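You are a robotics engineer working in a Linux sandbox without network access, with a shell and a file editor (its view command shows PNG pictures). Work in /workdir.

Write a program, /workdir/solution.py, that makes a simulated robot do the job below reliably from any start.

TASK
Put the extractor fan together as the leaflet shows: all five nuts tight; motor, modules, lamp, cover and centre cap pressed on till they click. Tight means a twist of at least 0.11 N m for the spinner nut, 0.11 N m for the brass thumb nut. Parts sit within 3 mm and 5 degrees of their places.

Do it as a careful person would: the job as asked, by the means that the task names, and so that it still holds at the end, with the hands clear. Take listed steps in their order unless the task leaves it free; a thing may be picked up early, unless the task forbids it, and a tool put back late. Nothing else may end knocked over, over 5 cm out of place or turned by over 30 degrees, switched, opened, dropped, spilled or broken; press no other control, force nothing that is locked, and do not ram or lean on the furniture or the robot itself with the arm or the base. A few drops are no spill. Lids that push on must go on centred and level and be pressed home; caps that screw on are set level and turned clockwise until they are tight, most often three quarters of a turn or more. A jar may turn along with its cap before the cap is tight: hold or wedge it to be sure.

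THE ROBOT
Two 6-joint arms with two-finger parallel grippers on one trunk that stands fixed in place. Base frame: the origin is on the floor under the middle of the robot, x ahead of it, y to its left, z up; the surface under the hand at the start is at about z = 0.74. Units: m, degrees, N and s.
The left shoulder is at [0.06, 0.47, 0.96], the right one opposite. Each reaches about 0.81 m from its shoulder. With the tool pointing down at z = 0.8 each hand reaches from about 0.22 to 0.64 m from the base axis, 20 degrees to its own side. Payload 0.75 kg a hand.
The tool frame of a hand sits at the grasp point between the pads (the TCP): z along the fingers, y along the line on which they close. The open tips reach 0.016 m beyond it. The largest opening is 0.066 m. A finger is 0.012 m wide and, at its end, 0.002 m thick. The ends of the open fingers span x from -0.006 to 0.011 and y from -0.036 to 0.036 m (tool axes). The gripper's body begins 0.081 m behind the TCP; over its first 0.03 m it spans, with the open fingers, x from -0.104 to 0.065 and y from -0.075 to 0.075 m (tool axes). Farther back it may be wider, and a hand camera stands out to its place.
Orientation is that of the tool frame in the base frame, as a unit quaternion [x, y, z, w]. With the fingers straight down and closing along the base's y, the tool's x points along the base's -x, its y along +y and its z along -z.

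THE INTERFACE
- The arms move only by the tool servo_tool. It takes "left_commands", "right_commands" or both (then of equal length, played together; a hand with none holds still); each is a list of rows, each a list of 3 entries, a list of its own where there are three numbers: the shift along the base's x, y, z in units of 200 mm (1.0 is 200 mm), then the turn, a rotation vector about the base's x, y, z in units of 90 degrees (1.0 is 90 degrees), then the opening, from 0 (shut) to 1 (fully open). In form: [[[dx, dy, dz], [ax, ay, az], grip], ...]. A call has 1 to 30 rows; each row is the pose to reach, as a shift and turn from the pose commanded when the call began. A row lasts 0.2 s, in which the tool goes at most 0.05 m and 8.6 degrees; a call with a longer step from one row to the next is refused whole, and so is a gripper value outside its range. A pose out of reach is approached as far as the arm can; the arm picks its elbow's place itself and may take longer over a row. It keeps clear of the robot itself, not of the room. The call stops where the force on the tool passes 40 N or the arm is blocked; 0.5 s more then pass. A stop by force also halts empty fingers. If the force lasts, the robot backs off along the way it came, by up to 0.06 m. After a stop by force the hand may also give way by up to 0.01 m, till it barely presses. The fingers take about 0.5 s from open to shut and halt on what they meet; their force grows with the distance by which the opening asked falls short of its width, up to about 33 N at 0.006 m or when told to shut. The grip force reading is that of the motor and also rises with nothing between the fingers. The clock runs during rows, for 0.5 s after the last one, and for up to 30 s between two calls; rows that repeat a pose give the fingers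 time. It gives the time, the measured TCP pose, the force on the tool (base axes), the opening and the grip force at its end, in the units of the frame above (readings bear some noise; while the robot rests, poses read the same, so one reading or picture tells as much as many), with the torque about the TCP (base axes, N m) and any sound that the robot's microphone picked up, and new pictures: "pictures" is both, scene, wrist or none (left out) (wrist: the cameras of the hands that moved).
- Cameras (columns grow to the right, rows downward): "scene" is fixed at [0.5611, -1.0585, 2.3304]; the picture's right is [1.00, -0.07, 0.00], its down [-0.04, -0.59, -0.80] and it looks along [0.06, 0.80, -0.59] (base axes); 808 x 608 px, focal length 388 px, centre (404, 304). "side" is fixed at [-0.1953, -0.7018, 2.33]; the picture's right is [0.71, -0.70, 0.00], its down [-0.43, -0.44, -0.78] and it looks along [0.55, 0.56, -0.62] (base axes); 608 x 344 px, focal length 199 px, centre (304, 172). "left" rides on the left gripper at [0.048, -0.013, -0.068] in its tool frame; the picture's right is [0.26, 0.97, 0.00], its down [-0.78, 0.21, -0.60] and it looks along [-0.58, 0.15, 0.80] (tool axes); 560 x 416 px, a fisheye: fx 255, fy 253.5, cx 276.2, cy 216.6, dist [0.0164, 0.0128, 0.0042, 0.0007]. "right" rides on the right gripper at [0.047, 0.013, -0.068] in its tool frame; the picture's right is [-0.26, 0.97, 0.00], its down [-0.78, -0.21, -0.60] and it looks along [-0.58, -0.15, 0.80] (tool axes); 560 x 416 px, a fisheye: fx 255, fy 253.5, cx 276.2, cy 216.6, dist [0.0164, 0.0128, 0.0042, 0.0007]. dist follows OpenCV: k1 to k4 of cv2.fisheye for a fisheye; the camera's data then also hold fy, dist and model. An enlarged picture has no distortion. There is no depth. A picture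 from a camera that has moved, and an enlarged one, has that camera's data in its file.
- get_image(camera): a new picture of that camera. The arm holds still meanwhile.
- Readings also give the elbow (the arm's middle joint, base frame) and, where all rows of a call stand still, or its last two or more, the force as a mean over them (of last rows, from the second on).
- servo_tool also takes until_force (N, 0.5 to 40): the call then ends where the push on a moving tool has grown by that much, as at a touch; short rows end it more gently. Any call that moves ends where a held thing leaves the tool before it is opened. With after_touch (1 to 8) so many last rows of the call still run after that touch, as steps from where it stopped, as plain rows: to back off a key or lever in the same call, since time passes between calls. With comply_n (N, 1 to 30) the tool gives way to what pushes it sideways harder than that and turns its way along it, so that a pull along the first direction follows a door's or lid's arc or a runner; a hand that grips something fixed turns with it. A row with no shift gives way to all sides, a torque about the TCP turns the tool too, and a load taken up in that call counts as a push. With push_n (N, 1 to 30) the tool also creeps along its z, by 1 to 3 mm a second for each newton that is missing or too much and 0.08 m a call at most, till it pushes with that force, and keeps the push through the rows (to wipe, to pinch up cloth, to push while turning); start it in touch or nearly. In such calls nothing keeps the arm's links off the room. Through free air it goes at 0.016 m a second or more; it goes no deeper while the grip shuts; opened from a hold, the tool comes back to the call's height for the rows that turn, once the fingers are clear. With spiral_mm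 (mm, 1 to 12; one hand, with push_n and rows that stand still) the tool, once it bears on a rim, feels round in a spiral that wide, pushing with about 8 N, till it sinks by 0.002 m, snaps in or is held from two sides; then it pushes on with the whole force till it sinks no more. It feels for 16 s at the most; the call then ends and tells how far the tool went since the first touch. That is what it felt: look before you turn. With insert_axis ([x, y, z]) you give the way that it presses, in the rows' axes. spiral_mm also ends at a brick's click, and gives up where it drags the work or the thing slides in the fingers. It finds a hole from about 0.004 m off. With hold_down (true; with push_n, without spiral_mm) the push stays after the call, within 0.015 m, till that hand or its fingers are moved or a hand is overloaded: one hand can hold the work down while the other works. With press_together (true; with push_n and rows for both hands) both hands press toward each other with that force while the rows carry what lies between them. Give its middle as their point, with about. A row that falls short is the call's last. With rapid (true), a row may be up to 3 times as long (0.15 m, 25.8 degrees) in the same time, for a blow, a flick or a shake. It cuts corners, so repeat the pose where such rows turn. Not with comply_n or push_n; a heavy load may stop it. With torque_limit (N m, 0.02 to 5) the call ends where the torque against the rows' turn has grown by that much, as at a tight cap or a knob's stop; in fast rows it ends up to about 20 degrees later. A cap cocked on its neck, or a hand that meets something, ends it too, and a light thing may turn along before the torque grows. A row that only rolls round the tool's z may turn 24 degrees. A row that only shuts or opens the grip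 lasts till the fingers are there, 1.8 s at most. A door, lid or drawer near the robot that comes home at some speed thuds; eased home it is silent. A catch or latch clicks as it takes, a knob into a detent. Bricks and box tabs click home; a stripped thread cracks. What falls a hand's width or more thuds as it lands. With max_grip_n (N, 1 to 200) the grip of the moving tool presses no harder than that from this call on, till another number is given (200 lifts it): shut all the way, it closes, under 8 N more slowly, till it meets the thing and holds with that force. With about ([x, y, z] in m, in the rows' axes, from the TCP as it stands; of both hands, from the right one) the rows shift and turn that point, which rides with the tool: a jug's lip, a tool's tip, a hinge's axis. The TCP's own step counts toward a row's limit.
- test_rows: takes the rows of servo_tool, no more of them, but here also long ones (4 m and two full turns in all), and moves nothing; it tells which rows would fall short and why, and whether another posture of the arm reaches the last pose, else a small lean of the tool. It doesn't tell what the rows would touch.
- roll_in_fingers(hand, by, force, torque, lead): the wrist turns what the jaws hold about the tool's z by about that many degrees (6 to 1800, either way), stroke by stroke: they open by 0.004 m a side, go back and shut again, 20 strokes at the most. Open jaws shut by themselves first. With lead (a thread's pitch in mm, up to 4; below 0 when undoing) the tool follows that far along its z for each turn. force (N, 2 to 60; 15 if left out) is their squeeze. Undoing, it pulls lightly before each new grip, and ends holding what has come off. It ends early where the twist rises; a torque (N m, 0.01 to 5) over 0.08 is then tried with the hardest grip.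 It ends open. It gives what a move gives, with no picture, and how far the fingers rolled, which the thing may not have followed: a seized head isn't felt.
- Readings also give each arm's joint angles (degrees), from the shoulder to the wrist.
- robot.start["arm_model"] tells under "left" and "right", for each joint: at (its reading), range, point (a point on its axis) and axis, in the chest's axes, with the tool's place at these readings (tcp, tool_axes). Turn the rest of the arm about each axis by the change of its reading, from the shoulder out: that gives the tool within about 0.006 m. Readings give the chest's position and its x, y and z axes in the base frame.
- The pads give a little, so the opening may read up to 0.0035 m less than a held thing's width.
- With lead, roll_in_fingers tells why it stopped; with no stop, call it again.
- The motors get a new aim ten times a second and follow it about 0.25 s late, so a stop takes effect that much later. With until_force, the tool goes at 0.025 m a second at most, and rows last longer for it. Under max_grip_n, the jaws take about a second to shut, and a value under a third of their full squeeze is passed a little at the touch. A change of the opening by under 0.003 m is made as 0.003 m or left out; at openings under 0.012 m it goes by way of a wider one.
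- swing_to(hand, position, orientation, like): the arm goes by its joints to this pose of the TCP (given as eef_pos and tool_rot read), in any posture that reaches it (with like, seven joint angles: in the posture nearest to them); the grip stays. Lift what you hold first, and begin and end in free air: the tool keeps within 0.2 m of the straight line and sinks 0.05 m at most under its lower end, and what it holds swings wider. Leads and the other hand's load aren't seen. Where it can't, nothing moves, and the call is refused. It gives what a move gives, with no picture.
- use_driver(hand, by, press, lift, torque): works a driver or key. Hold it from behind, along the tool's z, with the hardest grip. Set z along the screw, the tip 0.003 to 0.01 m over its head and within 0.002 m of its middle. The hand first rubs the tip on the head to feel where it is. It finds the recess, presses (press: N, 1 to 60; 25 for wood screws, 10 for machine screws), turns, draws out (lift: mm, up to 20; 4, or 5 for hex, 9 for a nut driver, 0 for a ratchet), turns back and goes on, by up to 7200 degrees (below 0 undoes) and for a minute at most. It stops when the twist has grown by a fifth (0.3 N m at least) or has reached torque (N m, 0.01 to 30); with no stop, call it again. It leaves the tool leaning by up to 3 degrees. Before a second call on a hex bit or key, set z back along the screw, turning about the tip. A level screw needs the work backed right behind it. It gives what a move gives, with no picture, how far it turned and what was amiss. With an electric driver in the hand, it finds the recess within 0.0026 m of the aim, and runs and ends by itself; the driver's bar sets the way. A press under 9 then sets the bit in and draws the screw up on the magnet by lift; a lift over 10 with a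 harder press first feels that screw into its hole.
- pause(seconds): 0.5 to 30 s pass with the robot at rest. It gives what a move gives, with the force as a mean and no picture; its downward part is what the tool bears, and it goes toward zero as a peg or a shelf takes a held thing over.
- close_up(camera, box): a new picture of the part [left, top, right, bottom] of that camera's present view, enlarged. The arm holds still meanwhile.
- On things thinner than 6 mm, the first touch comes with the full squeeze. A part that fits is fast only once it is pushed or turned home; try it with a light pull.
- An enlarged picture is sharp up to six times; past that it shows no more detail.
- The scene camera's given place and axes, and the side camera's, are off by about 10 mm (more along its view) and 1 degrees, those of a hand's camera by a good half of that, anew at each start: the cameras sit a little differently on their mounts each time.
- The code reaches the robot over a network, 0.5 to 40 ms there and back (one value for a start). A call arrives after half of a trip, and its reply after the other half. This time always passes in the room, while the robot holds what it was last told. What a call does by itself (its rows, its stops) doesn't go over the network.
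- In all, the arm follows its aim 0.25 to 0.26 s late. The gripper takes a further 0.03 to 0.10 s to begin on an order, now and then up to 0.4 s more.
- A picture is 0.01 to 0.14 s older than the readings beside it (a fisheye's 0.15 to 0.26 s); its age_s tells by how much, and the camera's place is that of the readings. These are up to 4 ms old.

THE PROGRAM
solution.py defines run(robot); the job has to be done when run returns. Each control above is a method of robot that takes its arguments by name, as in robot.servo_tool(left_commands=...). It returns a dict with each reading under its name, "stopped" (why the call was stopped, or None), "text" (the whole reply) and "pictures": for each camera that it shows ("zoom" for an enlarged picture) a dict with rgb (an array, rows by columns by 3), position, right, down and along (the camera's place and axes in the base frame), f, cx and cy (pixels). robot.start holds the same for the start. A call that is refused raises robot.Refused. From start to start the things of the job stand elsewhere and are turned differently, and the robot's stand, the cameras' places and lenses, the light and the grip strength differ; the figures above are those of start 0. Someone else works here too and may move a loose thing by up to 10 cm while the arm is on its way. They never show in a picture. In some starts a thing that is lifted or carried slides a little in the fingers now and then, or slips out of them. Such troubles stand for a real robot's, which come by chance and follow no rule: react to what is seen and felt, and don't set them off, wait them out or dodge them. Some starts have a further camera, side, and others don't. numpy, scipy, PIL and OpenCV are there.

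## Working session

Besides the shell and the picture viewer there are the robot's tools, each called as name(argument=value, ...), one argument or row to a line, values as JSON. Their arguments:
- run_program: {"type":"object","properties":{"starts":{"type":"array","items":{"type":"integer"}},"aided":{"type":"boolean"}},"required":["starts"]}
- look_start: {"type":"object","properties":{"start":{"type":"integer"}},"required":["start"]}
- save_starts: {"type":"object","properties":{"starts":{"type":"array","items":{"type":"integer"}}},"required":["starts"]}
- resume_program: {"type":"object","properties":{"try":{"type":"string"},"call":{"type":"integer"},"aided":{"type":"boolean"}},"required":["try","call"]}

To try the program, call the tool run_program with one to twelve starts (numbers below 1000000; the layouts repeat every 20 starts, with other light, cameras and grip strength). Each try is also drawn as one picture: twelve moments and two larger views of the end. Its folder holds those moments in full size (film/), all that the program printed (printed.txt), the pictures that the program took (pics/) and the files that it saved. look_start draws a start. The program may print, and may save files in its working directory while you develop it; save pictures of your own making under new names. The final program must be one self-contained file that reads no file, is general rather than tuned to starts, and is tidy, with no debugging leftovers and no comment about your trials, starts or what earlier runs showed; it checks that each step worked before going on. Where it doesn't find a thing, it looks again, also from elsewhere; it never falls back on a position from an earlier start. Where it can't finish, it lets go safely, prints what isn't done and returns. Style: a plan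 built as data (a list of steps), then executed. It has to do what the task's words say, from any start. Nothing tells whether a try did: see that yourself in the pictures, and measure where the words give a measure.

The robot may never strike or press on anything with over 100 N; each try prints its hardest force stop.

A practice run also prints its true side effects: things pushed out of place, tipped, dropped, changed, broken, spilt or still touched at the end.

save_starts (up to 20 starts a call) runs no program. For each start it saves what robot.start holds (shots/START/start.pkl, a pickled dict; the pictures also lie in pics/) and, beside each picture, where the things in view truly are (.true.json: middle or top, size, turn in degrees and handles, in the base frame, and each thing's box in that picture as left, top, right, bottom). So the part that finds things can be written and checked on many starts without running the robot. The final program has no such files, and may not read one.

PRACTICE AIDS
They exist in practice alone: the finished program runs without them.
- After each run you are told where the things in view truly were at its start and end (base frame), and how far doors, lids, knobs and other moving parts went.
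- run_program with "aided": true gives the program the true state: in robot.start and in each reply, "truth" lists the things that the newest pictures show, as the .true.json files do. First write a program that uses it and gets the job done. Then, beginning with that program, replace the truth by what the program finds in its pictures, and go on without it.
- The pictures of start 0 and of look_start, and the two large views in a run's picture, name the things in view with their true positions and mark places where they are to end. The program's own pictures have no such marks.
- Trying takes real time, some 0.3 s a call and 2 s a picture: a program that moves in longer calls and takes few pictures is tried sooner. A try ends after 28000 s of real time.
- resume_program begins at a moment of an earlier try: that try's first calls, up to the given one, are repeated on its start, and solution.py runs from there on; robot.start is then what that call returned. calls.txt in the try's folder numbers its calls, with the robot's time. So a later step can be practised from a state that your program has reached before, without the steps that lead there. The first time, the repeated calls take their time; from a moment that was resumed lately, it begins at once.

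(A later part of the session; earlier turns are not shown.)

```bash
cd /workdir; cat src/s2_parts.py; cat src/s3_*; cat /tmp/a.py; cat dev/off.py
```

```text
# A paint is a list of boxes in (log red/green, log blue/green, log brightness), less those of the grey mats.
BLUE = (((-1.0, 0.05, -3), (-0.18, 0.5, 2)),)
GREEN = (((-1.2, -0.9, -3), (-0.15, -0.15, 2)),)
RED = (((0.7, -0.45, -3), (3.0, 0.3, 2)),)
ORANGE = (((0.24, -1.5, -3), (0.9, -0.42, 2)),)
BRASS = (((0.04, -1.5, -3), (0.42, -0.39, 2)),)
SHINING_BRASS = BRASS + (((-0.02, -0.4, 0.42), (0.16, 0.02, 2)),)
BLACK = (((-0.1, -0.2, -3), (0.22, 0.1, -0.28)),)
SHINING_BLACK = (((-0.1, -0.2, -3), (0.22, 0.1, -0.12)), ((0.025, -0.1, -0.12), (0.14, 0.05, 0.12)))
WHITE = (((-0.01, -0.13, 0.17), (0.13, 0.04, 2)),)
GREY = WHITE + (((0.025, -0.1, -0.8), (0.11, 0.04, 2)),)

UPRIGHT, LYING, UPSIDE_DOWN = 0.0, np.pi / 2, np.pi


@dataclass(eq=False)
class Kind:
    """One sort of part. Its frame has z up and the origin under its middle when it is the right way up."""
    name: str
    shape: Shape
    symmetry: int       # how many headings look alike; 0 for a round part
    widths: tuple       # across x and across y, where the fingers may hold it
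    tips: float         # height of the fingertips on it
    waist: float        # height of the middle of the sides that the fingers may hold
    rests: tuple        # the leans at which it can come to rest
    coats: tuple        # paint, between which heights, and the share of it that has to show
    mark: tuple = None  # a ring that only one end has: radius, height, and how far off the radius may be

    def __post_init__(self):
        skin = self.shape.skin
        self.height = skin[:, 2].max()
        self.radius = length(skin[:, :2]).max()
        self.core = np.ptp(skin[:, :2], axis=0).min() / 2
        self.hull = skin[np.unique(np.round(skin / max(3, self.radius / 8)), axis=0, return_index=True)[1]]
        self.spins = turn("z", around(self.symmetry or 24))
        self.patches = [skin[(skin[:, 2] >= low) & (skin[:, 2] <= high)] for _, low, high, _ in self.coats]
        self.patches = [points[::len(points) // 300 + 1] for points in self.patches]

    def middle(self, pose):
        return (pose @ move(z=self.waist))[..., :3, 3]

    def flipped(self, pose):
        return pose @ move(z=2 * self.waist) @ turn("x", np.pi)


ANY_WAY = (UPRIGHT, LYING, UPSIDE_DOWN)
BRASS_COATS = ((BRASS, -1, 15, 0.1), (SHINING_BRASS, -1, 15, 0.75))
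MOTOR = Kind("motor", turned_shape([(20, 1.5), (20, 16), (20, 24), (20, 28.5), (18.5, 30), (6, 30), (6, 31), (3, 31),
                                    (3, 62), (2, 63)]),
             0, (40, 40), 15, 16, (UPRIGHT, LYING), ((GREY + ORANGE, 1, 31, 0.7),))
IMPELLER = Kind("impeller", impeller_shape(), 5, (34, 34), 14.5, 12, (UPRIGHT,), ((BLUE, -1, 25, 0.7),))
SPINNER = Kind("spinner nut", spinner_shape(), 0, (24, 24), 3.5, 6, ANY_WAY,
               ((BLACK, -1, 19, 0.1), (SHINING_BLACK, -1, 19, 0.75)), (4, 0, 1.5))
LAMP = Kind("lamp", turned_shape([(7, 0.3), (7, 12), (7, 22), (5, 24)]),
            0, (14, 14), 11, 12, (UPRIGHT, LYING), ((RED, 13, 25, 0.7),))
SENSOR = Kind("humidity sensor", module_shape(21.8), 4, (22, 22), 13, 14, ANY_WAY, ((ORANGE, -1, 26, 0.75),), (5, 29.6, 0.9))
TIMER = Kind("timer", module_shape(33.8), 2, (22, 34), 13, 14, ANY_WAY, ((GREEN, -1, 26, 0.75),), (5, 29.6, 0.9))
COVER = Kind("terminal cover", cover_shape(), 2, (42, None), 20, 18, (UPRIGHT,), ((GREY, -1, 36, 0.7),))
GRILLE = Kind("grille", grille_shape(), 4, (42, 42), 9, 12, (UPRIGHT,), ((WHITE, 2, 24, 0.35),))
NUT = Kind("thumb nut", turned_shape([(9.45, 0), (10, 0.55), (10, 11.45), (9.45, 12)], 2.95, [(2.95, 12), (4, 0)]),
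           0, (20, 20), 4, 6, ANY_WAY, BRASS_COATS, (4, 0, 0.45))
CAP = Kind("centre cap", turned_shape([(15.7, 0), (15.7, 5.4), (21, 5.6), (21, 12), (19, 14)]),
           0, (42, 42), 7, 9, ANY_WAY, BRASS_COATS)


# ------------------------------------------------------------------------------------ vision

class View:
    """An enlarged picture of a hand camera, with the camera's pose and what blocks its sight."""

    def __init__(self, picture, pose, screens, neutral):
        self.focal = float(picture["f"])
        self.centre = np.array([picture["cx"], picture["cy"]]) - 0.5
        self.rgb = np.ascontiguousarray(picture["rgb"][..., :3])
        self.size = np.array(self.rgb.shape[1::-1])
        self.pose = pose
        self.screens = screens
        self.neutral = neutral
        self._develop(self.rgb)

    def _develop(self, rgb):
        self.lab = cv2.GaussianBlur(cv2.cvtColor(rgb.astype(np.float32) / 255, cv2.COLOR_RGB2Lab), (0, 0), 0.9)
        self._fields, self._paints = {}, {}

    def without_print(self):
        """The same view with small dark marks wiped out."""
        view = copy(self)
        view._develop(cv2.medianBlur(cv2.morphologyEx(self.rgb, cv2.MORPH_CLOSE, np.ones((9, 9))), 9))
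        return view

    def pixels(self, points):
        """Pixels of points given in the camera's frame."""
        return self.centre + self.focal * points[..., :2] / np.maximum(points[..., 2:], 1.0)

    def project(self, points):
        return self.pixels(apply(inverse(self.pose), points))

    def shows(self, points):
        """Which points lie in the picture and behind none of its screens."""
        pixels = self.project(points)
        seen = ((pixels > 3) & (pixels < self.size - 4)).all(1)
        for shape, pose in self.screens:
            local = inverse(pose)
            seen[seen] = ~shape.hides(apply(local, points[seen]), (local @ self.pose)[:3, 3], slack=-0.5)
        return seen

    def edges(self, shape, pose, screened=True):
        """The edge points of a shape that can be seen: in its own frame, as pixels, and their normals."""
        relative = inverse(self.pose) @ pose
        eye = inverse(relative)[:3, 3]
        outline = shape.outline(eye)
        outline = outline[~shape.hides(outline[:, :3], eye)]
        if screened:
            outline = outline[self.shows(apply(pose, outline[:, :3]))]
        pixels = self.pixels(apply(relative, outline[:, :3]))
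        along = unit(self.pixels(apply(relative, outline[:, :3] + 0.05 * outline[:, 3:])) - pixels)
        return outline[:, :3], pixels, along[:, ::-1] * [-1, 1]

    def seek(self, pixels, normals, reach):
        """Distance along each normal to the likeliest edge in the picture, and its strength from 0 to 1."""
        step = max(0.5, reach / 16)
        offsets = np.arange(-np.ceil(reach / step) - 2, np.ceil(reach / step) + 3) * step
        profile = 0
        for aside in (-2, -1, 0, 1, 2):
            at = (pixels + aside * normals[:, ::-1] * [1, -1])[:, None] + offsets[:, None] * normals[:, None]
            profile += cv2.remap(self.lab, at.astype(np.float32), None, cv2.INTER_LINEAR, borderMode=cv2.BORDER_REPLICATE)
        slope = length(profile[:, 2:] - profile[:, :-2]) / 5
        before, middle, after = slope[:, :-2], slope[:, 1:-1], slope[:, 2:]
        strength = ((middle >= before) & (middle > after) & (middle > 0.5)) * (middle / (middle + 2)) ** 2
        best = (np.arange(len(pixels)), (strength * np.exp(-1.4 * (offsets[2:-2] / reach) ** 2)).argmax(1))
        peak = (before - after)[best] / np.minimum(2 * (before + after - 2 * middle)[best], -1e-6)
        return offsets[2:-2][best[1]] + step * np.clip(peak, -0.5, 0.5), strength[best]

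    def field(self, level):
        """Edge directions as doubled-angle vectors, on a grid 2 ** level times coarser and with an empty rim."""
        if level not in self._fields:
            lab = self.lab
            for _ in range(level):
                lab = cv2.pyrDown(lab)
            gx, gy = cv2.Sobel(lab, cv2.CV_32F, 1, 0) / 8, cv2.Sobel(lab, cv2.CV_32F, 0, 1) / 8
            field = np.dstack([(gx * gx - gy * gy).sum(2), 2 * (gx * gy).sum(2)])
            field = cv2.GaussianBlur(field / (length(field)[..., None] + 4), (0, 0), 1.0)
            field[[0, -1]] = field[:, [0, -1]] = 0
            self._fields[level] = field
        return self._fields[level]

    def tones(self):
        """The picture in the terms that paints are given in."""
        red, green, blue = np.moveaxis(np.log(cv2.GaussianBlur(self.rgb.astype(np.float32), (0, 0), 1.0) + 6), -1, 0)
        return np.dstack([red - green, blue - green, (red + green + blue) / 3]) - np.float32(self.neutral)

    def sample(self, image, points):
        columns, rows = np.clip(np.rint(self.project(points)).astype(int), 0, self.size - 1).T
        return image[rows, columns]

    def painted(self, paint, points):
        """Which points fall on a pixel of a paint."""
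        if paint not in self._paints:
            tones = self.tones()
            self._paints[paint] = np.any([cv2.inRange(tones, low, high) for low, high in paint], axis=0)
        return self.sample(self._paints[paint], points)

    def scale(self, point):
        """Pixels per mm at a point."""
        return self.focal / max((inverse(self.pose) @ np.r_[point, 1])[2], 20.0)


@dataclass
class Match:
    """A fitted pose, the share of its edges that the pictures show, and how sharply they fix it."""
    pose: np.ndarray
    score: float
    information: np.ndarray


def sweep(view, shape, poses, offsets, step, keep, samples=90, peaks=1, screened=False):
    """The best few of all poses, each shifted by all offsets (step apart), by a rough comparison of edges."""
    level = int(np.clip(round(np.log2(step * view.scale(poses[0][:3, 3]) / 1.7)), 0, 4))
    field = view.field(level)
    height, width = field.shape[:2]
    field = field.reshape(-1, 2)
    to_camera = inverse(view.pose)
    shifts = (offsets @ to_camera[:3, :3].T).astype(np.float32)
    focal, (cx, cy) = np.float32(view.focal / 2 ** level), (view.centre / 2 ** level + 0.5).astype(np.float32)
    found = []
    for pose in poses:
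        points, _, normals = view.edges(shape, pose, screened)
        if len(points) < 6:
            continue
        some = spread(0, len(points) - 1, max(1, len(points) / samples)).astype(int)
        x, y, z = apply(to_camera @ pose, points[some]).astype(np.float32).T[:, None] + shifts.T[..., None]
        zoom = focal / np.maximum(z, 20)
        cells = np.clip(y * zoom + cy, 0, height - 1).astype(np.int32) * width
        cells += np.clip(x * zoom + cx, 0, width - 1).astype(np.int32)
        nx, ny = normals[some].T
        wanted = np.c_[nx * nx - ny * ny, 2 * nx * ny].astype(np.float32).ravel()
        scores = field.take(cells, 0).reshape(len(shifts), -1) @ wanted / len(some)
        for _ in range(peaks):
            best = offsets[scores.argmax()]
            found.append((scores.max(), move(*best) @ pose))
            scores[length(offsets - best) < 2.3 * step] = -1
    return [pose for _, pose in sorted(found, key=lambda entry: -entry[0])[:keep]] or [poses[0]]


def fit(views, shape, pose, reach, prior=None):
    """Pulls a shape onto the edges within reach (mm).

    A prior is a pose and six spreads, which hold in its own frame or in a frame that is given third.
    """
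    damping = np.diag([0.02] * 3 + [10.0] * 3)
    widest = max(view.scale(pose[:3, 3]) for view in views) * reach
    ranges = [widest * 0.7 ** k for k in range(20) if widest * 0.7 ** k > 2.5] + [2.5, 2.0]
    for pixels_off in ranges:
        rows = []
        for view in views:
            points, pixels, normals = view.edges(shape, pose)
            if len(points) < 6:
                continue
            offset, strength = view.seek(pixels, normals, pixels_off)
            relative = inverse(view.pose) @ pose
            depth = apply(relative, points)[:, 2:]
            slope = np.c_[view.focal * normals, -((pixels - view.centre) * normals).sum(1)] / depth @ relative[:3, :3]
            rows.append(np.c_[slope, np.cross(points, slope), offset, strength])
        if not rows:
            return Match(pose, 0.0, damping)
        rows = np.concatenate(rows)
        jacobian, offset, strength = rows[:, :6], rows[:, 6], rows[:, 7]
        stiffness, pull = np.zeros((6, 6)), np.zeros(6)
        if prior is not None:
            frame = inverse(prior[2]) @ prior[0] if len(prior) > 2 else np.eye(4)
            lever = np.cross(frame[:3, 3], frame[:3, :3].T).T
            scaled = np.block([[frame[:3, :3], lever], [np.zeros((3, 3)), frame[:3, :3]]]) / np.array(prior[1])[:, None]
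            stiffness = scaled.T @ scaled
            pull = stiffness @ to_vector(inverse(pose) @ prior[0])
        change = np.zeros(6)
        for _ in range(4):
            weight = strength / (1 + ((offset - jacobian @ change) / (0.28 * pixels_off)) ** 2)
            information = jacobian.T @ (jacobian * weight[:, None])
            change = np.linalg.solve(information + stiffness + damping, jacobian.T @ (weight * offset) + pull)
        pose = pose @ from_vector(change)
    agreement = np.sqrt(strength) * np.exp(-0.5 * (offset - jacobian @ change) ** 2)
    return Match(pose, agreement.sum() / max(len(agreement), 30), information)


def best_fit(views, shape, poses, reach, prior=None):
    return max((fit(views, shape, pose, reach, prior) for pose in poses), key=lambda match: match.score)


def jiggle(views, shape, match, distance, enough, prior=None):
    """Shakes a poor match out of a fit to the wrong edges."""
    for offset in np.r_[np.eye(3), -np.eye(3)] * distance:
        if match.score < enough:
            match = max(match, fit(views, shape, move(*offset) @ match.pose, distance, prior), key=lambda m: m.score)
    return match


def disc(radius, step, heights=(0.0,)):
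    """Offsets that fill a level circle."""
    side = np.arange(-(radius // step), radius // step + 1) * step
    offsets = lattice(side, side, heights)
    return offsets[length(offsets[:, :2]) <= radius + 1e-6]


exec(open('/workdir/dev/off.py').read())
r='055_start78'; f=st(r,7); P=move(572.6,245.3,748.2); ims=[]
mid=np.array([572+7,245,765.])
for p in sorted(glob.glob('/workdir/runs/%s/v_*.pkl'%r)):
    n=int(p[-8:-4])
    if n<45 or n>352: continue
    v=view_of(r,n)
    if v.shows(mid[None])[0] and length(v.pose[:3,3]-mid)<480:
        c=spot(v,[MOTOR],f.terrain(LEAFLET),((400,700),(100,400)),[])
        m=examine(v,MOTOR,resting_poses(MOTOR,np.r_[mid[:2],748],f.terrain(LEAFLET)),15)
        print(n,'dist %.0f'%length(v.pose[:3,3]-mid),[('%.2f'%x.score,pv(x.pose)) for k,x in c if length(MOTOR.middle(x.pose)-mid)<45],'direct %.2f'%m.score,pv(m.pose))
        ims.append(crop(v,draw(v,[(MOTOR.shape,m.pose)]),mid,60))
sheet(ims[:16],4,330)
"""offline helpers: load state and views of a run"""
import os,sys,pickle,glob
os.makedirs('/tmp/off',exist_ok=True); os.chdir('/tmp/off')
exec(open('/workdir/dev/lib.py').read()); _rate,_examine=rate,examine
exec(open('/workdir/dev/h.py').read())
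print=_print; rate,examine=_rate,_examine
def view_of(run,n,f=None,without=None):
    d=pickle.load(open('/workdir/runs/%s/v_%04d.pkl'%(run,n),'rb'))
    v=View(dict(rgb=cv2.imdecode(d['png'],1),f=d['f'],cx=d['cx'],cy=d['cy']),d['pose'],[(fingers_shape(d['width']),d['tool'])],d['neutral'])
    if f: v.screens+=[(s,p) for s,p in f.things(without) if s not in (BOARD,ROOM_FOR_LEAFLET)]
    return v
def st(run,i): return restore('/workdir/runs/%s/state%d.pkl'%(run,i),None)
def draw(v,items):
    im=v.rgb.copy()
    for shape,pose in items:
        for p in v.edges(shape,pose)[1]: cv2.circle(im,tuple(int(c) for c in np.rint(p*16)),10,(255,0,255),-1,cv2.LINE_AA,4)
    return im
def crop(v,im,point,r):
    c=v.project(np.array([point]))[0]; h=r*v.scale(np.array(point)); return cv2.getRectSubPix(im,(int(2*h),int(2*h)),tuple(float(x) for x in c))
def sheet(ims,cols,size,out='/workdir/pics/a.png'):
    ims=[cv2.resize(m,(size,size),interpolation=cv2.INTER_AREA if m.shape[0]>size else cv2.INTER_CUBIC) for m in ims]; ims+=[0*ims[0]]*(-len(ims)%cols)
    if os.path.exists(out): os.remove(out)
    cv2.imwrite(out,np.vstack([np.hstack(ims[i:i+cols]) for i in range(0,len(ims),cols)])[...,::-1])
```

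```bash
cd /workdir; cat src/s8_*
```

```text
# ------------------------------------------------------------------------------------ fitting

@dataclass
class Thread:
    pitch: float
    span: float         # how far above its seat the nut takes the thread
    torque: float       # N m


@dataclass(eq=False)
class Fitting:
    """How one part goes on the housing."""
    kind: Kind
    seat: np.ndarray    # in the housing's frame
    entry: float        # how far above its seat the part first meets what takes it
    inside: float       # below which height above its seat it has surely found its way in
    clicks: bool = False
    thread: Thread = None
    hover: float = 22.0

    def steepest_grasp(self):
        return (21 if self.clicks or self.kind is GRILLE else 1 if self.thread else 11) * DEG


@dataclass
class Hold:
    """A planned grasp, and the pose in which the part is to be put down again if it cannot go on from there."""
    arm: Arm
    tool: np.ndarray
    width: float
    relay: np.ndarray = None


HARDEST_PRESS = 32.0
RELAY_COST, NO_HANDOVER = 1.2, 7.0
STROKE = 160 * DEG
TORQUE_MET, SLIPPED = "the torque grew", "left the tool"


def off_plate(housings, points):
    """For each pose of the housing, how far each point lies outside its base plate."""
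    return length(np.clip(np.abs(apply(inverse(housings), points)[..., :2]) - [108, 80], 0, None))


class Fitter(Bench):
    """Moves the housing and the parts."""

    def __init__(self, robot, fittings):
        super().__init__(robot, [fitting.kind for fitting in fittings])
        self.to_do = list(fittings)
        for arm in self.arms:
            arm.reset_aim()

    def _free_spots(self, terrain):
        """Points on the table and on the mats with level room around them."""
        spots = lattice(np.arange(self.front() + 28, 560, 20), np.arange(-560, 561, 20), [0.0])
        spots[:, 2] = terrain.height(spots)
        return spots[terrain.level_spots(spots, 38)]

    def _handover_costs(self, housings):
        """For each pose of the housing, the cost of passing a part to the other hand by way of the table."""
        spots = self._free_spots(self.terrain(HOUSING))
        costs = RELAY_COST + sum(reach_costs(arm, spots) for arm in self.arms)
        spots, costs = spots[np.isfinite(costs)], costs[np.isfinite(costs)]
        return np.where(off_plate(housings, spots) > 55, costs, NO_HANDOVER).min(1, initial=NO_HANDOVER)

    def _work_costs(self, housings, fittings):
        """For each pose of the housing, the cost of the fittings; also the part that is best for the first of them."""
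        handover, total, chosen = self._handover_costs(housings), 0.0, {}
        for kind in {fitting.kind for fitting in fittings}:
            seats = np.array([fitting.seat for fitting in fittings if fitting.kind is kind])
            points = (housings @ (seats @ move(z=kind.tips + 3))[:, None])[..., :3, 3]
            reach = {arm: reach_costs(arm, points) for arm in self.arms}
            crowding = np.square(np.clip(apply(inverse(self.leaflet[1]), points)[..., 0] + 220, 0, None) / 50)
            crowding *= self.leaflet[0] is LEAFLET
            table = {}
            for part in self.parts:
                if part.kind is kind and not part.done:
                    own = self.holder(part) or part.pose is not None and self.nearest_arm(part.pose[:3, 3])
                    costs = np.min([reach[arm] + handover * (own not in (arm, False)) for arm in self.arms], axis=0)
                    table[part] = np.minimum(costs, 20) + crowding
            orders = list(permutations(table, len(seats)))
            costs = np.array([sum(table[part][index] for index, part in enumerate(order)) for order in orders])
            total, chosen[kind] = total + costs.min(0), orders[costs[:, 0].argmin()][0]
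        return total, chosen[fittings[0].kind]

    def bring_housing(self, count=None, shunned=()):
        """Slides the housing to where the arms reach the seats of the next fittings well, and away from shunned poses."""
        for _ in range(5):
            others = self.terrain(HOUSING)
            poses, distances, way_to = self._slides(others)
            costs = self._work_costs(poses, self.to_do[:count])[0] + distances / 500 + 0.5 * (distances > 0)
            costs += 0.2 * self._work_costs(poses, self.to_do)[0] if count else 0
            costs += sum(6 * likeness(pose, poses) for pose in shunned)
            for part in self.loose():
                costs += 0.6 * np.clip(1 - (off_plate(poses, part.pose[None, :3, 3])[:, 0] - part.kind.core) / 35, 0, 1)
            drag = self._plan_drag(way_to(costs.argmin()), others) if distances[costs.argmin()] else None
            if drag is None:
                return
            self._drag(*drag)

    def _room_for_housing(self, poses, terrain, margin):
        plate = lattice(spread(-108 - margin, 108 + margin, 9), spread(-80 - margin, 80 + margin, 9), [0])
        rim = plate[(np.abs(plate[:, :2]) > [108 + margin - 1, 80 + margin - 1]).any(1)]
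        free = (terrain.gap(poses, rim) > -2) & (apply(poses, rim)[..., 0].min(1) > self.front() + margin - 15)
        return free & (off_plate(poses, np.reshape([part.pose[:3, 3] for part in self.loose()], (-1, 3))) > 0).all(1)

    def _slides(self, terrain):
        """The poses that the housing can be slid to, how far off they are, and a function that gives the way to one."""
        here = on_table(self.housing)
        axes = [np.union1d(np.arange(0, low - now, -15), np.arange(0, high - now, 15)) for now, low, high in
                ((here[0, 3], min(280, here[0, 3] - 1), 520), (here[1, 3], -330, 330))] + [around(36)]
        nodes = lattice(*axes)
        poses = move(nodes[:, 0], nodes[:, 1]) @ here @ turn("z", nodes[:, 2])
        grid = np.arange(len(nodes)).reshape([len(axis) for axis in axes])
        beside = np.array([np.roll(grid, step, (0, 1, 2)).ravel() for step in lattice(*[[-1, 0, 1]] * 3) if step.any()])
        changes = nodes[beside] - nodes
        roomy, free = (self._room_for_housing(poses, terrain, margin) for margin in (12, 1))
        steps = np.hypot(length(changes[..., :2]), 110 * wrapped(changes[..., 2]))
        steps *= np.where(free & (length(changes[..., :2]) < 25), np.where(roomy, 1, 6), np.inf)
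        distances = np.where(length(nodes) == 0, 0, np.inf)
        for _ in range(45):
            distances = np.minimum(distances, (distances[beside] + steps).min(0))
        reached = np.flatnonzero(np.isfinite(distances))

        def way_to(index):
            way = [reached[index]]
            while distances[way[-1]] > 0:
                way.append(beside[(distances[beside[:, way[-1]]] + steps[:, way[-1]]).argmin(), way[-1]])
            x, y, angle = nodes[way[::-1]].T
            way = np.pad(np.repeat(np.c_[x, y, np.unwrap(angle)], 2, axis=0), ((3, 3), (0, 0)), "edge")
            x, y, angle = np.mean([way[k:len(way) - 4 + k] for k in range(5)], axis=0).T
            return move(x, y) @ here @ turn("z", angle)

        return poses[reached], distances[reached], way_to

    def _holds_on_housing(self, arm, terrain):
        """Tool poses in the housing's frame, widths and costs, for holds on the duct's wall or on the cover."""
        cover = next((part for part in self.parts if part.kind is COVER and part.seat is not None), None)
        if cover:
            poses, width = cover.seat @ grasps_of(COVER).poses, COVER.widths[0]
        else:
            angle, side, pitch = lattice(around(18), [-90 * DEG, 90 * DEG], np.arange(-30, 31, 10) * DEG).T
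            poses = move(DUCT_X, 0, 50) @ turn("z", angle) @ move(51.65) @ turn("z", side) @ turn("y", pitch) @ DOWN @ inverse(PAD)
            width = 3.5
        costs = hand_costs(arm, self.housing @ poses, width + GAP_TO_TAKE + 4, terrain)
        costs += lean(DOWN @ poses) + length(poses[:, :2, 3]) / 100
        return poses[np.isfinite(costs)], width, costs[np.isfinite(costs)]

    def _plan_drag(self, way, terrain):
        """The hold by which the housing can best be slid along a way, or along the most of it; None if there is none."""
        options = []
        for arm in self.arms:
            poses, width, costs = self._holds_on_housing(arm, self.terrain())
            for pose, cost in zip(poses, costs):
                tools = way @ pose
                joints = arm.solve(tools)
                steps = strain(joints) + 0.3 * strain(arm.solve(tools @ move(z=-50)))
                steps[1:][np.abs(np.diff(joints, axis=0)).max(1) > 20 * DEG] = np.inf
                steps[terrain.room(tools, 20, wide=True) < 8] = np.inf
                rest = np.arange(len(way))[::-1]
                totals = cost + np.maximum.accumulate(steps) + 3 * (rest > 0) + 0.3 * rest
                if totals.argmin() > 3 and np.isfinite(totals.min()):
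                    options.append((totals.min(), (arm, pose, width, way[:totals.argmin() + 1])))
        return min(options, key=lambda option: option[0])[1] if options else None

    def _drag(self, arm, hold, width, way):
        self.use(arm).grip = WIDEST
        travel(arm, self.housing @ hold @ move(z=-STANDOFF - 20), self.terrain())
        view = self.look(arm, (self.housing @ hold)[:3, 3], 110, without=HOUSING)
        if self.measure_housing(view) and length(self.housing[:3, 3] - way[0, :3, 3]) < 15:
            grab(arm, self.housing @ hold, width)
            try:
                arm.follow(arm.solve(move(z=2) @ way[1:] @ hold))
            finally:
                self.housing = on_table(arm.tool() @ inverse(hold))
                let_go(arm, width + 6)
        arm.grip = WIDEST
        self.find_housing(arm)

    def _seat_costs(self, arm, fitting, holds, widths, terrain):
        """The costs of the hand at a fitting's seat, for each heading of the part and each hold, with those seats."""
        seats = fitting.seat @ (MOTOR if fitting.kind is IMPELLER else fitting.kind).spins
        costs = hand_costs(arm, products(self.housing @ seats, holds), np.tile(widths + GAP_TO_LET_GO, len(seats)), terrain, -1.0)
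        return costs.reshape(len(seats), -1), seats

    def _servers(self, fitting):
        """The arms that get to a fitting's seat, holding the part in any way that will do."""
        grasps, terrain = grasps_of(fitting.kind), self.terrain()
        direct = np.abs(grasps.pitches) < fitting.steepest_grasp()
        return [arm for arm in self.arms
                if np.isfinite(self._seat_costs(arm, fitting, grasps.poses[direct], grasps.widths[direct], terrain)[0]).any()]

    def _plan_hold(self, part, fitting, relays):
        """The best grasp with which a part can go on, else one with which it can be put down in a better way, else None."""
        grasps, terrain = grasps_of(part.kind), self.terrain(part)
        tools = part.pose @ grasps.poses
        families = np.c_[grasps.pitches, grasps.lifts, grasps.widths]
        picks, least, best = [], np.inf, None
        for arm in self.arms:
            costs = hand_costs(arm, tools, grasps.widths + GAP_TO_TAKE, terrain) + 0.4 * (grasps.lifts / 2) ** 4
            costs += 0.5 * effort(arm, tools) + np.square(lean(DOWN @ tools))
            costs += sum(2 * likeness(mishap, tools) for mishap in part.mishaps)
            for family in np.unique(families[np.isfinite(costs)], axis=0):
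                index = np.where((families == family).all(1), costs, np.inf).argmin()
                picks.append((costs[index], arm, index))
            costs += np.where(np.abs(grasps.pitches) < fitting.steepest_grasp(), 1.5 * np.abs(grasps.pitches), np.inf)
            direct = np.argsort(costs)[:min(np.isfinite(costs).sum(), 60 + 120 * relays)]
            if len(direct):
                costs = costs[direct] + self._seat_costs(arm, fitting, grasps.poses[direct], grasps.widths[direct], terrain)[0].min(0)
                if costs.min() < least:
                    least, best = costs.min(), Hold(arm, tools[direct[costs.argmin()]], grasps.widths[direct[costs.argmin()]])
        detour = RELAY_COST + 2 + 4 * relays
        for rest in part.kind.rests:
            if least < (np.inf if rest else detour):
                break
            servers = self._servers(fitting)
            for pick, arm, index in sorted(picks, key=lambda entry: entry[0]):
                if pick + detour < least:
                    cost, relay = self._plan_relay(arm, servers, fitting, grasps.poses[index], grasps.widths[index], rest, terrain)
                    if cost + pick + detour < least:
                        least, best = cost + pick + detour, Hold(arm, tools[index], grasps.widths[index], relay)
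        return best

    def _plan_relay(self, arm, takers, fitting, hold, width, rest, terrain):
        """The cost and pose of the best way to put a held part down at a lean, so that it can be taken better from there.

        An upright part is to be taken from above by one of the takers, any other by the same hand at a slant that turns it.
        """
        kind = fitting.kind
        below = np.arctan2(hold[1, 2], hold[0, 2])
        attitude = turn("y", rest) @ turn("z", (wrapped(below, np.pi / 2) if kind.symmetry else 0) - below)
        attitude = move(z=-apply(attitude, kind.hull)[:, 2].min()) @ attitude
        if lean(DOWN @ attitude @ hold) > 55 * DEG:
            return np.inf, None
        spots = self._free_spots(terrain)
        middle = kind.middle(attitude)
        frames = products(move(*spots.T), turn("z", around(12)))
        poses = frames @ move(-middle[0], -middle[1]) @ attitude
        onward = frames @ move(z=middle[2] + 2) @ turn("y", 45 * DEG if rest else 0) @ turn("z", [[0], [np.pi]]) @ DOWN @ inverse(PAD)
        seat = (self.housing @ fitting.seat @ move(z=kind.tips + 3))[:3, 3]
        cramped = terrain.gap(poses, kind.hull, wide=True) < -1 if kind.radius > 25 else False
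        best = (np.inf, None)
        for taker in [arm] if rest else takers:
            costs = strain(taker.solve(onward)).min(0) + 0.3 * effort(arm, poses @ hold) + np.square(lean(DOWN @ attitude @ hold))
            costs += np.repeat(reach_costs(taker, spots) + length(spots - seat) / 500, 12)
            costs += np.where(cramped, np.inf, 0 if rest else min(reach_costs(taker, seat), 9))
            order = np.argsort(costs)[:min(np.isfinite(costs).sum(), 400)]
            costs = costs[order] + hand_costs(arm, poses[order] @ hold, width + GAP_TO_LET_GO, terrain)
            costs += np.min([hand_costs(taker, tools[order], kind.widths[0] + GAP_TO_TAKE, terrain) for tools in onward], axis=0)
            if len(order) and costs.min() < best[0]:
                best = (costs.min(), poses[order[costs.argmin()]])
        return best

    def _fitting_of(self, part):
        return next(fitting for fitting in self.to_do if fitting.kind is part.kind)

    def _find(self, part):
        if part.lost:
            self.find_parts()
        if part.lost:
            raise Trouble(f"the {part.kind.name} was not found")

    def _take(self, part):
        """Gets a part into a hand that can put it on, by way of the table if it must be turned or passed across."""
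< truncated lines 266-301 >
...s + 1, True
        raise Stuck(f"the {part.kind.name} could not be taken")

    def _carry(self, arm, goal):
        """Takes the held part to a tool pose."""
        width = arm.width()
        travel(arm, goal, self.terrain())
        if arm.width() < width - 4:
            raise Trouble(f"the {arm.load[0].kind.name} slipped out")

    def _put_down(self, arm, pose):
        part, held = arm.load
        goal = pose @ inverse(held)
        self._carry(arm, move(z=16) @ goal)
        glide(arm, move(z=5) @ goal, 5.0)
        descend(arm, goal, PAD, arm.touch_force() - 1, 2.0)
        part.pose = move(*(arm.tool() @ held - pose)[:2, 3]) @ pose
        let_go(arm, arm.width() + 2)

    def _put_aside(self, arm):
        """Puts the held part down on a free spot."""
        part, held = arm.load
        for rest in part.kind.rests:
            _, pose = self._plan_relay(arm, self.arms, self._fitting_of(part), inverse(held), arm.width(), rest, self.terrain())
            if pose is not None:
                return self._put_down(self.use(arm), pose)
        raise Trouble(f"there is no room to put the {part.kind.name} down")

    def _make_room(self, part):
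        """Moves the next loose part away, if it leaves the fingers little room around a part; tells whether it did."""
        gaps = {other: length(other.kind.middle(other.pose)[:2] - part.kind.middle(part.pose)[:2]) - other.kind.radius
                for other in self.loose() if other is not part}
        crowded = min(gaps.values(), default=np.inf) < part.kind.radius + 15
        if crowded:
            self._put_aside(self._take(min(gaps, key=gaps.get)))
        return crowded

    def _offer(self, arm, fitting):
        """Brings the held part over its seat and measures both there. Returns the seat, turned as the part will go in."""
        for _ in range(4):
            hold = inverse(arm.load[1])
            costs, seats = self._seat_costs(arm, fitting, hold[None], np.array([arm.width()]), self.terrain())
            tools = move(z=fitting.entry + fitting.hover) @ self.housing @ seats @ hold
            costs = costs[:, 0] + effort(arm, tools)
            if fitting.thread:
                costs += 3 * (arm.solve(tools)[:, 5] + STROKE)
            if np.isinf(costs.min()):
                self._put_aside(arm)
                raise Trouble(f"the {arm.name} hand cannot put the {fitting.kind.name} on as it holds it")
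            seat = seats[costs.argmin()]
            self._carry(arm, tools[costs.argmin()])
            if not self.measure_held(arm):
                self.find_housing(arm)
            elif length((inverse(self.housing @ seat) @ arm.tool() @ arm.load[1])[:2, 3]) < 9:
                break
        else:
            raise Trouble("the housing was not seen under the part")
        held = arm.load[1]
        if fitting.thread and (length(fitting.kind.middle(held)[:2] - [0.7, 0]) > 2.7 or lean(DOWN @ held) > 7 * DEG
                               or not 0.5 < held[2, 3] - FINGERTIP < 8):
            self._put_aside(arm)
            raise Trouble(f"the {fitting.kind.name} was not straight in the fingers")
        if fitting.thread:
            arm.load = (arm.load[0], move(*fitting.kind.middle(held)) @ DOWN @ turn("z", heading(DOWN @ held))
                        @ move(z=-fitting.kind.waist))
        if fitting.kind.symmetry in (0, IMPELLER.symmetry):
            seat = seat @ turn("z", heading(inverse(self.housing @ seat) @ arm.tool() @ arm.load[1]))
        return seat

    def _height(self, arm, seat):
        """How far the held part is above its seat."""
        return (inverse(self.housing @ seat) @ arm.tool() @ arm.load[1])[2, 3]

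    def _insert(self, arm, fitting, seat):
        """Lowers the held part into what takes it, feeling for the way in if it stops at the entry."""
        held = arm.load[1]
        goal = self.housing @ seat @ inverse(held)
        glide(arm, move(z=fitting.entry + 11) @ goal, 5.0)
        force = arm.touch_force()
        settle(arm, move(z=fitting.entry + 0.5) @ goal, held, 0.7, 2.5)
        descend(arm, move(z=max(fitting.entry - 12, 0)) @ goal, held, force, 2.0)
        for spirals_left in (2, 1, 0):
            if fitting.inside < self._height(arm, seat) < fitting.entry - 3:
                descend(arm, goal, held, force, 7.0)
            if self._height(arm, seat) < fitting.inside or not spirals_left:
                return
            arm.feel_round(8, 3)

    def _press(self, arm):
        """Presses harder and harder until there is a click."""
        for _ in range(16):
            if self.link.clicked or arm.push() > HARDEST_PRESS:
                return
            arm.bear_down(3.0)

    def _press_with_tips(self, arm, part):
        """Presses a part that sits in its place with the fingertips."""
        kind = part.kind
        arm.grip = float(np.clip(kind.widths[0] - 8, 6, 24))
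        top = kind.shape.skin[length(kind.shape.skin[:, :2]) > arm.grip / 2, 2].max()
        tip = move(3, 0, FINGERTIP)
        poses = self.housing @ part.seat @ move(z=top) @ turn("z", around(4 if kind.symmetry else 12)) @ DOWN @ inverse(tip)
        costs = effort(arm, poses)
        if np.isinf(costs.min()):
            raise Trouble(f"the {arm.name} hand cannot press the {kind.name}")
        goal = poses[costs.argmin()]
        travel(arm, move(z=30) @ goal, self.terrain())
        glide(arm, move(z=12) @ goal, 5.0)
        descend(arm, goal, tip, arm.touch_force(), 3.0)
        self._press(arm)
        glide(arm, move(z=50) @ arm.tool())

    def _regrip(self, arm, fitting, height, inset):
        """Opens the fingers around a nut on its thread, winds the hand back, and grips it inset from the roll axis."""
        def goal():
            pose = self.housing @ fitting.seat @ move(z=height + fitting.kind.tips + 3) @ DOWN
            return pose @ turn("z", heading(inverse(pose) @ arm.tool())) @ inverse(PAD @ move(inset))

        width = fitting.kind.widths[0]
        if arm.width() < width + 3:
            arm.relax()
            arm.set_grip(width + GAP_TO_LET_GO, rest=0)
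        centre(arm, goal(), 3.0)
        arm.roll(-STROKE)
        self.measure_housing(self.look(arm, goal()[:3, 3], 75, without=HOUSING), pivot=fitting.seat)
        centre(arm, goal(), 1.3)
        arm.set_grip(width - 8, rest=1)
        if not grips(arm, width):
            raise Trouble(f"the {fitting.kind.name} was not there to be gripped again")

    @staticmethod
    def _twist(arm, angle, step, torque):
        """Turns the hand to an angle while it bears down, which keeps the housing from turning along; gives the stop."""
        arm.relax(push=11)
        try:
            arm.roll(angle, step, torque)
        except Trouble as trouble:
            for stop in (TORQUE_MET, SLIPPED):
                if stop in str(trouble):
                    return stop
            raise
        return None

    def _screw(self, arm, fitting, part, height):
        """Turns the nut between the fingers down from a height, stroke by stroke and then tight, and lets it go."""
        thread, snug = fitting.thread, height < 1
        for stroke in range(1, int(height / thread.pitch) + 12):
            if not arm.load:
                self._regrip(arm, fitting, height, 3.0 if snug else 1.5)
            if snug:
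                stop = self._twist(arm, arm.aim[5] + 48 * DEG, 8 * DEG, thread.torque)
                if stop is TORQUE_MET:
                    return let_go(arm, fitting.kind.widths[0] + 2)
                snug = stop is SLIPPED
            else:
                snug = self._twist(arm, STROKE, None, 0.08) is not None
                height = max(height - thread.pitch * STROKE / np.pi, 0)
            if arm.load and self._height(arm, fitting.seat) > fitting.inside:
                if snug or stroke > 2:
                    raise Trouble(f"the {fitting.kind.name} did not take the thread")
                arm.roll(-STROKE)
                height = thread.span
                continue
            arm.load, part.seat = None, fitting.seat
        raise Trouble(f"the {fitting.kind.name} did not get tight")

    def _screw_on(self, arm, fitting, part, height):
        """Goes to a nut that stands on its thread at a height, and turns it down."""
        poses = self.housing @ part.seat @ move(z=height + part.kind.tips + 3) @ MOTOR.spins @ DOWN @ inverse(PAD)
        goal = poses[np.abs(arm.solve(poses)[:, 5] + STROKE - 15 * DEG).argmin()]
        travel(arm, goal @ move(z=-STANDOFF), self.terrain())
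        approach(arm, goal, part.kind.widths[0])
        self._screw(arm, fitting, part, height)

    def _put_on(self, arm, fitting, part):
        """Puts the held part on, presses or screws it home, and lets it go."""
        seat = self._offer(arm, fitting)
        self.link.clicked = False
        self._insert(arm, fitting, seat)
        if fitting.thread:
            if self._height(arm, seat) < 2.5:
                self.measure_held(arm)
            if self._height(arm, seat) < 1.5:
                self._put_aside(arm)
                part.pose = part.kind.flipped(part.pose)
                raise Trouble(f"the {fitting.kind.name} slid over the thread, so it is the wrong way up")
            self.housing = move(*0.7 * (arm.tool() @ arm.load[1] - self.housing @ seat)[:2, 3]) @ self.housing
            return self._screw(arm, fitting, part, fitting.thread.span)
        if fitting.clicks:
            self._press(arm)
        if not self.link.clicked and self._height(arm, seat) > fitting.inside + (0 if fitting.clicks else 1):
            raise Trouble(f"the {fitting.kind.name} did not go in")
        part.seat = seat
        let_go(arm, fitting.kind.widths[0] if fitting.kind is not TIMER else 0)

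    def _see_seated(self, fitting, part, arm):
        """Makes sure that a part which was let go on the housing is in its place; gives the arm that looked and its pose there."""
        seen = part.seat
        for bearing in (None, 30, -30):
            if bearing is not None:
                arm = self.use(min(self.arms, key=lambda arm: min(reach_costs(arm, (self.housing @ part.seat)[:3, 3]), 99)))
                arm.grip = WIDEST
                self.find_housing(arm)
                go_to_view(arm, self.terrain(), part.kind.middle(self.housing @ part.seat), 140 + part.kind.radius, bearing, 22)
            pose = self.measure_seated(arm, part, fitting.entry) if arm else None
            if pose is not None:
                seen, off = pose, inverse(part.seat) @ pose
                turned = part.kind is GRILLE and abs(heading(off)) > 3 * DEG
                if length(off[:2, 3]) < 2.8 and off[2, 3] < fitting.inside + 0.3 and lean(off) < 8 * DEG and not turned:
                    return arm, pose
        self._unseat(part, seen)
        raise Trouble(f"the {part.kind.name} is not in its place")

    def _unseat(self, part, pose):
        """Counts a part as loose again, at a pose in the housing's frame."""
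        part.pose, part.seat = self.housing @ pose, None

    def fit_part(self, fitting):
        """Carries out a fitting and makes sure that it worked, trying again in whatever way is called for."""
        part = self._work_costs(self.housing[None], [other for other in self.to_do if other.kind is fitting.kind])[1]
        self.link.clicked, shunned = False, []
        for attempt in range(8):
            try:
                for arm in self.arms:
                    if arm.load and (arm.load[0] is not part or attempt % 3 == 2):
                        self._put_aside(arm)
                arm = None if part.seat is not None else self.holder(part) or self._fetch(fitting, part, shunned)
                if arm:
                    self._put_on(arm, fitting, part)
                self._make_fast(fitting, part, arm)
                self.to_do.remove(fitting)
                part.done = True
                return
            except Trouble as trouble:
                print(f"{fitting.kind.name}: {trouble}; trying again")
                shunned += [self.housing] * (isinstance(trouble, Stuck) or attempt == 4)
                self._recover(fitting)
        raise Trouble(f"the {fitting.kind.name} could not be fitted")

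    def _fetch(self, fitting, part, shunned):
        """Gets a part into a hand, having moved the housing if that helps; shunned are its poses at which that failed."""
        self._find(part)
        if shunned and self._make_room(part):
            shunned.pop()
        if shunned or self._work_costs(self.housing[None], [fitting])[0][0] > 4:
            self.bring_housing(1, shunned)
        if not self._servers(fitting):
            raise Stuck(f"no hand gets to the place of the {fitting.kind.name}")
        return self._take(part)

    def _make_fast(self, fitting, part, arm):
        """Sees to it that a part on the housing is all the way home; the arm, if any, has just put it on."""
        if fitting.clicks:
            if not self.link.clicked:
                arm, pose = self._see_seated(fitting, part, arm)
                self._press_with_tips(arm, part)
                if not self.link.clicked:
                    self._unseat(part, pose)
                    raise Trouble(f"the {fitting.kind.name} does not click")
            return
        for _ in range(3):
            tightened = arm is not None
            arm, pose = self._see_seated(fitting, part, arm)
            height = max(pose[2, 3] - part.seat[2, 3], 0)
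            if not fitting.thread or tightened and height < 2.0:
                return
            self._screw_on(arm, fitting, part, height)
        raise Trouble(f"the {fitting.kind.name} does not go all the way home")

    def _recover(self, fitting):
        """Gets the hands free after a trouble; a part that has left the fingers is looked for at its seat or below."""
        for arm in self.arms:
            if arm.load and (self.link.clicked or arm.width() < 0.5 * min(filter(None, arm.load[0].kind.widths))):
                part, held = arm.load
                arm.load, part.pose = None, arm.tool() @ held
                if length((part.pose - self.housing @ fitting.seat)[:2, 3]) < 12:
                    part.seat = fitting.seat @ turn("z", heading(inverse(self.housing) @ part.pose))
                else:
                    part.lost = True
            if arm.tool()[2, 3] > TABLE + 170:
                continue
            try:
                if arm.load:
                    glide(arm, move(z=30) @ arm.tool())
                else:
                    let_go(arm, arm.width() + 2)
            except Trouble as trouble:
                print(f"while getting clear: {trouble}")

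    def clear_hands(self):
        """Puts down what is still held and takes both hands away."""
        for arm in self.arms:
            if arm.load:
                self._put_aside(arm)
        for arm in self.arms:
            park(arm, self.high_terrain())
```

```bash
cd /workdir; cat src/s9_* src/s7_*
```

```text
# --------------------------------------------------------------------------------------- plan

FITTINGS = [
    ("press the motor in", Fitting(MOTOR, move(DUCT_X, 0, 6), 13.7, 5.0, clicks=True)),
    ("put the impeller on", Fitting(IMPELLER, move(DUCT_X, 0, 37), 32, 2.2)),
    ("tighten the spinner nut", Fitting(SPINNER, move(DUCT_X, 0, 61), 8, 7.0, thread=Thread(1.0, 5.4, 0.18))),
    ("press the lamp in", Fitting(LAMP, move(SOCKET_X, -58, PLATE_TOP), 7.3, 4.5, clicks=True)),
    ("press the humidity sensor in", Fitting(SENSOR, move(SOCKET_X, -8, PLATE_TOP), 7.7, 4.9, clicks=True)),
    ("press the timer in", Fitting(TIMER, move(SOCKET_X, 42, PLATE_TOP), 7.7, 5.4, clicks=True)),
    ("press the cover on", Fitting(COVER, move(SOCKET_X, 20, PLATE_TOP), 7.7, 2.7, clicks=True, hover=38)),
    ("put the grille on", Fitting(GRILLE, move(DUCT_X, 0, 64.5), 13, 2.2)),
    *((f"tighten thumb nut {number}", Fitting(NUT, move(x, y, 69), 10, 6.0, thread=Thread(0.8, 4.4, 0.2)))
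      for number, (x, y) in enumerate(STUDS, 1)),
    ("press the centre cap on", Fitting(CAP, move(DUCT_X, 0, 82.6), 5.4, 2.8, clicks=True)),
]

PLAN = [
    ("calibrate the left arm", Fitter.calibrate, (0,)),
    ("find the leaflet", Fitter.find_leaflet, ()),
    ("find the left board", Fitter.find_board, (0,)),
    ("calibrate the right arm", Fitter.calibrate, (1,)),
    ("find the right board", Fitter.find_board, (1,)),
    ("find the parts", Fitter.find_parts, ()),
    ("bring the housing within reach", Fitter.bring_housing, ()),
    *((name, Fitter.fit_part, (fitting,)) for name, fitting in FITTINGS),
]


def carry_out(fitter, plan):
    """Does the steps in their order, a step that fails once more, and stops at one that fails again."""
    for index, (name, action, arguments) in enumerate(plan):
        for _ in range(2):
            try:
                action(fitter, *arguments)
                print(f"done: {name}")
                break
            except Trouble as trouble:
                print(f"{name}: {trouble}")
        else:
            print("not done: " + "; ".join(name for name, _, _ in plan[index:]))
            break
    try:
        fitter.clear_hands()
    except Trouble as trouble:
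        print(f"the hands are not clear: {trouble}")


def run(robot):
    carry_out(Fitter(robot, [fitting for _, fitting in FITTINGS]), PLAN)
# ------------------------------------------------------------------------------------- grasps

PAD = move(z=FINGERTIP - 3)
STANDOFF = 38.0
GAP_TO_TAKE, GAP_TO_LET_GO = 14.0, 9.0


@dataclass
class Grasps:
    """Ways to hold a kind of part: tool poses in its frame, with what tells them apart."""
    poses: np.ndarray
    widths: np.ndarray
    pitches: np.ndarray     # of the tool, off the part's axis
    lifts: np.ndarray       # how much less deep than usual the part sits between the fingers


@lru_cache(maxsize=None)
def grasps_of(kind):
    """Holds on the sides at several pitches and, for a part that may lie, holds on its two ends."""
    if kind in (SENSOR, TIMER, COVER):
        sides = [(90 * DEG + k * np.pi / 2, kind.widths[k % 2]) for k in range(4) if kind.widths[k % 2]]
    else:
        sides = [(angle, kind.widths[0]) for angle in around(20)]
    pitches = [10, 20, 28] + [36, 44, 52, 70, 90, 110] * (LYING in kind.rests) + [128, 136, 144, 170] * (UPSIDE_DOWN in kind.rests)
    rows = lattice(np.arange(len(sides)), np.r_[0, pitches, np.negative(pitches)] * DEG, [0, 2, 4], [0])
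    if LYING in kind.rests and kind.height < 40:
        rows = np.r_[rows, lattice(np.arange(len(sides)), [LYING], [0], [-90 * DEG, 90 * DEG])]
    side, pitch, lift, roll = rows.T
    azimuth, width = np.array(sides)[side.astype(int)].T
    height = np.where(np.abs(pitch) < 30 * DEG, kind.tips + 3, np.where(roll, kind.height / 2, kind.waist))
    pad = inverse(PAD @ move(np.where(pitch == 0, 1.0, 2.5), 0, lift))
    poses = move(z=height) @ turn("z", azimuth) @ turn("y", pitch) @ turn("z", roll) @ DOWN @ pad
    return Grasps(poses, np.where(roll, kind.height, width), pitch, lift)


def hand_costs(arm, poses, openings, terrain, least=0.3):
    """How awkward it is to put the open hand at each pose; infinite where it cannot go or would touch something."""
    costs = np.where(lean(DOWN @ poses) < 58 * DEG, strain(arm.solve(poses)), np.inf)
    for way_in in (poses @ move(z=-STANDOFF), move(z=60) @ poses):
        costs += 0.3 * strain(arm.solve(way_in))
    openings = np.minimum(np.broadcast_to(openings, costs.shape), WIDEST)
    for opening in np.unique(openings):
        some = np.flatnonzero(np.isfinite(costs) & (openings == opening))
        for batch in np.array_split(some, len(some) // 400 + 1):
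            fingers, body = hand_points(round(opening))
            tight, loose = terrain.gap(poses[batch], fingers), terrain.gap(poses[batch], body, True)
            costs[batch] += np.where((tight < least) | (loose < 3), np.inf, np.clip(1 - loose / 20, 0, 1))
            costs[batch] += np.clip(-terrain.gap(poses[batch], fingers, True) / 10, 0, 0.6)
    return costs


def reach_costs(arm, points):
    """How awkward it is to work at points with the fingers straight down."""
    offset = points - arm.shoulder[:3, 3]
    poses = move(*np.moveaxis(points, -1, 0)) @ turn("z", np.arctan2(offset[..., 1], offset[..., 0])) @ DOWN @ inverse(PAD)
    far = 0.3 * np.square(np.clip(length(offset[..., :2]) / 100 - 4.8, 0, None))
    deck = np.square(np.clip(DECK_FRONT + 76 - points[..., 0], 0, None) / 8) * (points[..., 2] < DECK_TOP - 50)
    return strain(arm.solve(poses)) + 0.3 * strain(arm.solve(move(z=65) @ poses)) + far + deck


# ------------------------------------------------------------------------------ fine movement

def miss(arm, goal, tip):
    """Shift and turn, in the base's axes, that a point of the hand lacks from where a tool pose would put it."""
    now, wanted = arm.tool() @ tip, goal @ tip
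    return np.r_[wanted[:3, 3] - now[:3, 3], to_vector(wanted @ inverse(now))[3:]]


def glide(arm, goal, step=12.0):
    """Moves the hand along a straight line."""
    arm.follow(arm.straight(arm.tool(), goal, step), rest=1)


def settle(arm, goal, tip, sideways, above):
    """Lowers a point of the hand to within the given distances beside and above its place; tells if that worked."""
    for _ in range(9):
        error = miss(arm, goal, tip)
        if length(error[:2]) < sideways and error[2] > -above:
            return True
        if error[2] > 0.5:
            return False
        error[2] = min(0.55 * (error[2] + 0.4 * above), -0.3)
        arm.nudge(error, tip)
    return False


def centre(arm, goal, sideways):
    """Takes out small misses of the fingertips from a tool pose."""
    for _ in range(5):
        error = miss(arm, goal, PAD)
        if error[2] > 2:
            glide(arm, move(z=2) @ goal)
        elif length(error[:2]) > sideways or error[2] < -1.2:
            arm.nudge(np.r_[0.8 * error[:2], min(0.55 * error[2], 0), 0.5 * error[3:5], 0], PAD)
        else:
            return


def descend(arm, goal, tip, force, step):
    """Lowers a point of the hand along the vertical through its place, until the force is met or it is 4 mm past it."""
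    for _ in range(25):
        error = miss(arm, goal, tip)
        if arm.push() > force or error[2] > 4:
            return
        drift = error[:2] * np.clip(1 - 0.5 / max(length(error[:2]), 1e-3), 0, 1)
        arm.nudge(np.r_[0.6 * drift, -np.clip(-error[2] / 2, 2.0, step), 0.4 * error[3:]], tip)


def approach(arm, goal, width):
    """Goes from a short way off to a tool pose, with the fingers open around something of that width."""
    arm.grip = min(width + GAP_TO_TAKE, WIDEST)
    waypoints = [arm.tool(), goal @ move(z=-26), goal @ move(z=-7)]
    arm.follow(np.concatenate([arm.straight(start, end, 10.0) for start, end in zip(waypoints, waypoints[1:])]), rest=1)
    settle(arm, goal, PAD, 1.2, 1.2)


def grab(arm, goal, width):
    approach(arm, goal, width)
    arm.set_grip(0, rest=3)
    if not grips(arm, width):
        let_go(arm, width)
        raise Trouble(f"the {arm.name} hand missed its hold")


def grips(arm, width):
    return -4.5 < arm.width() - width < 2.5


def let_go(arm, width):
    """Opens the fingers a little with the hand at rest, and draws them back."""
    arm.load = None
    opening = max(width, arm.width()) + GAP_TO_LET_GO
    if arm.push() > 15:
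        arm.relax()
    arm.grip = min(opening, WIDEST)
    arm.relax()
    glide(arm, arm.tool() @ move(z=-45))
```

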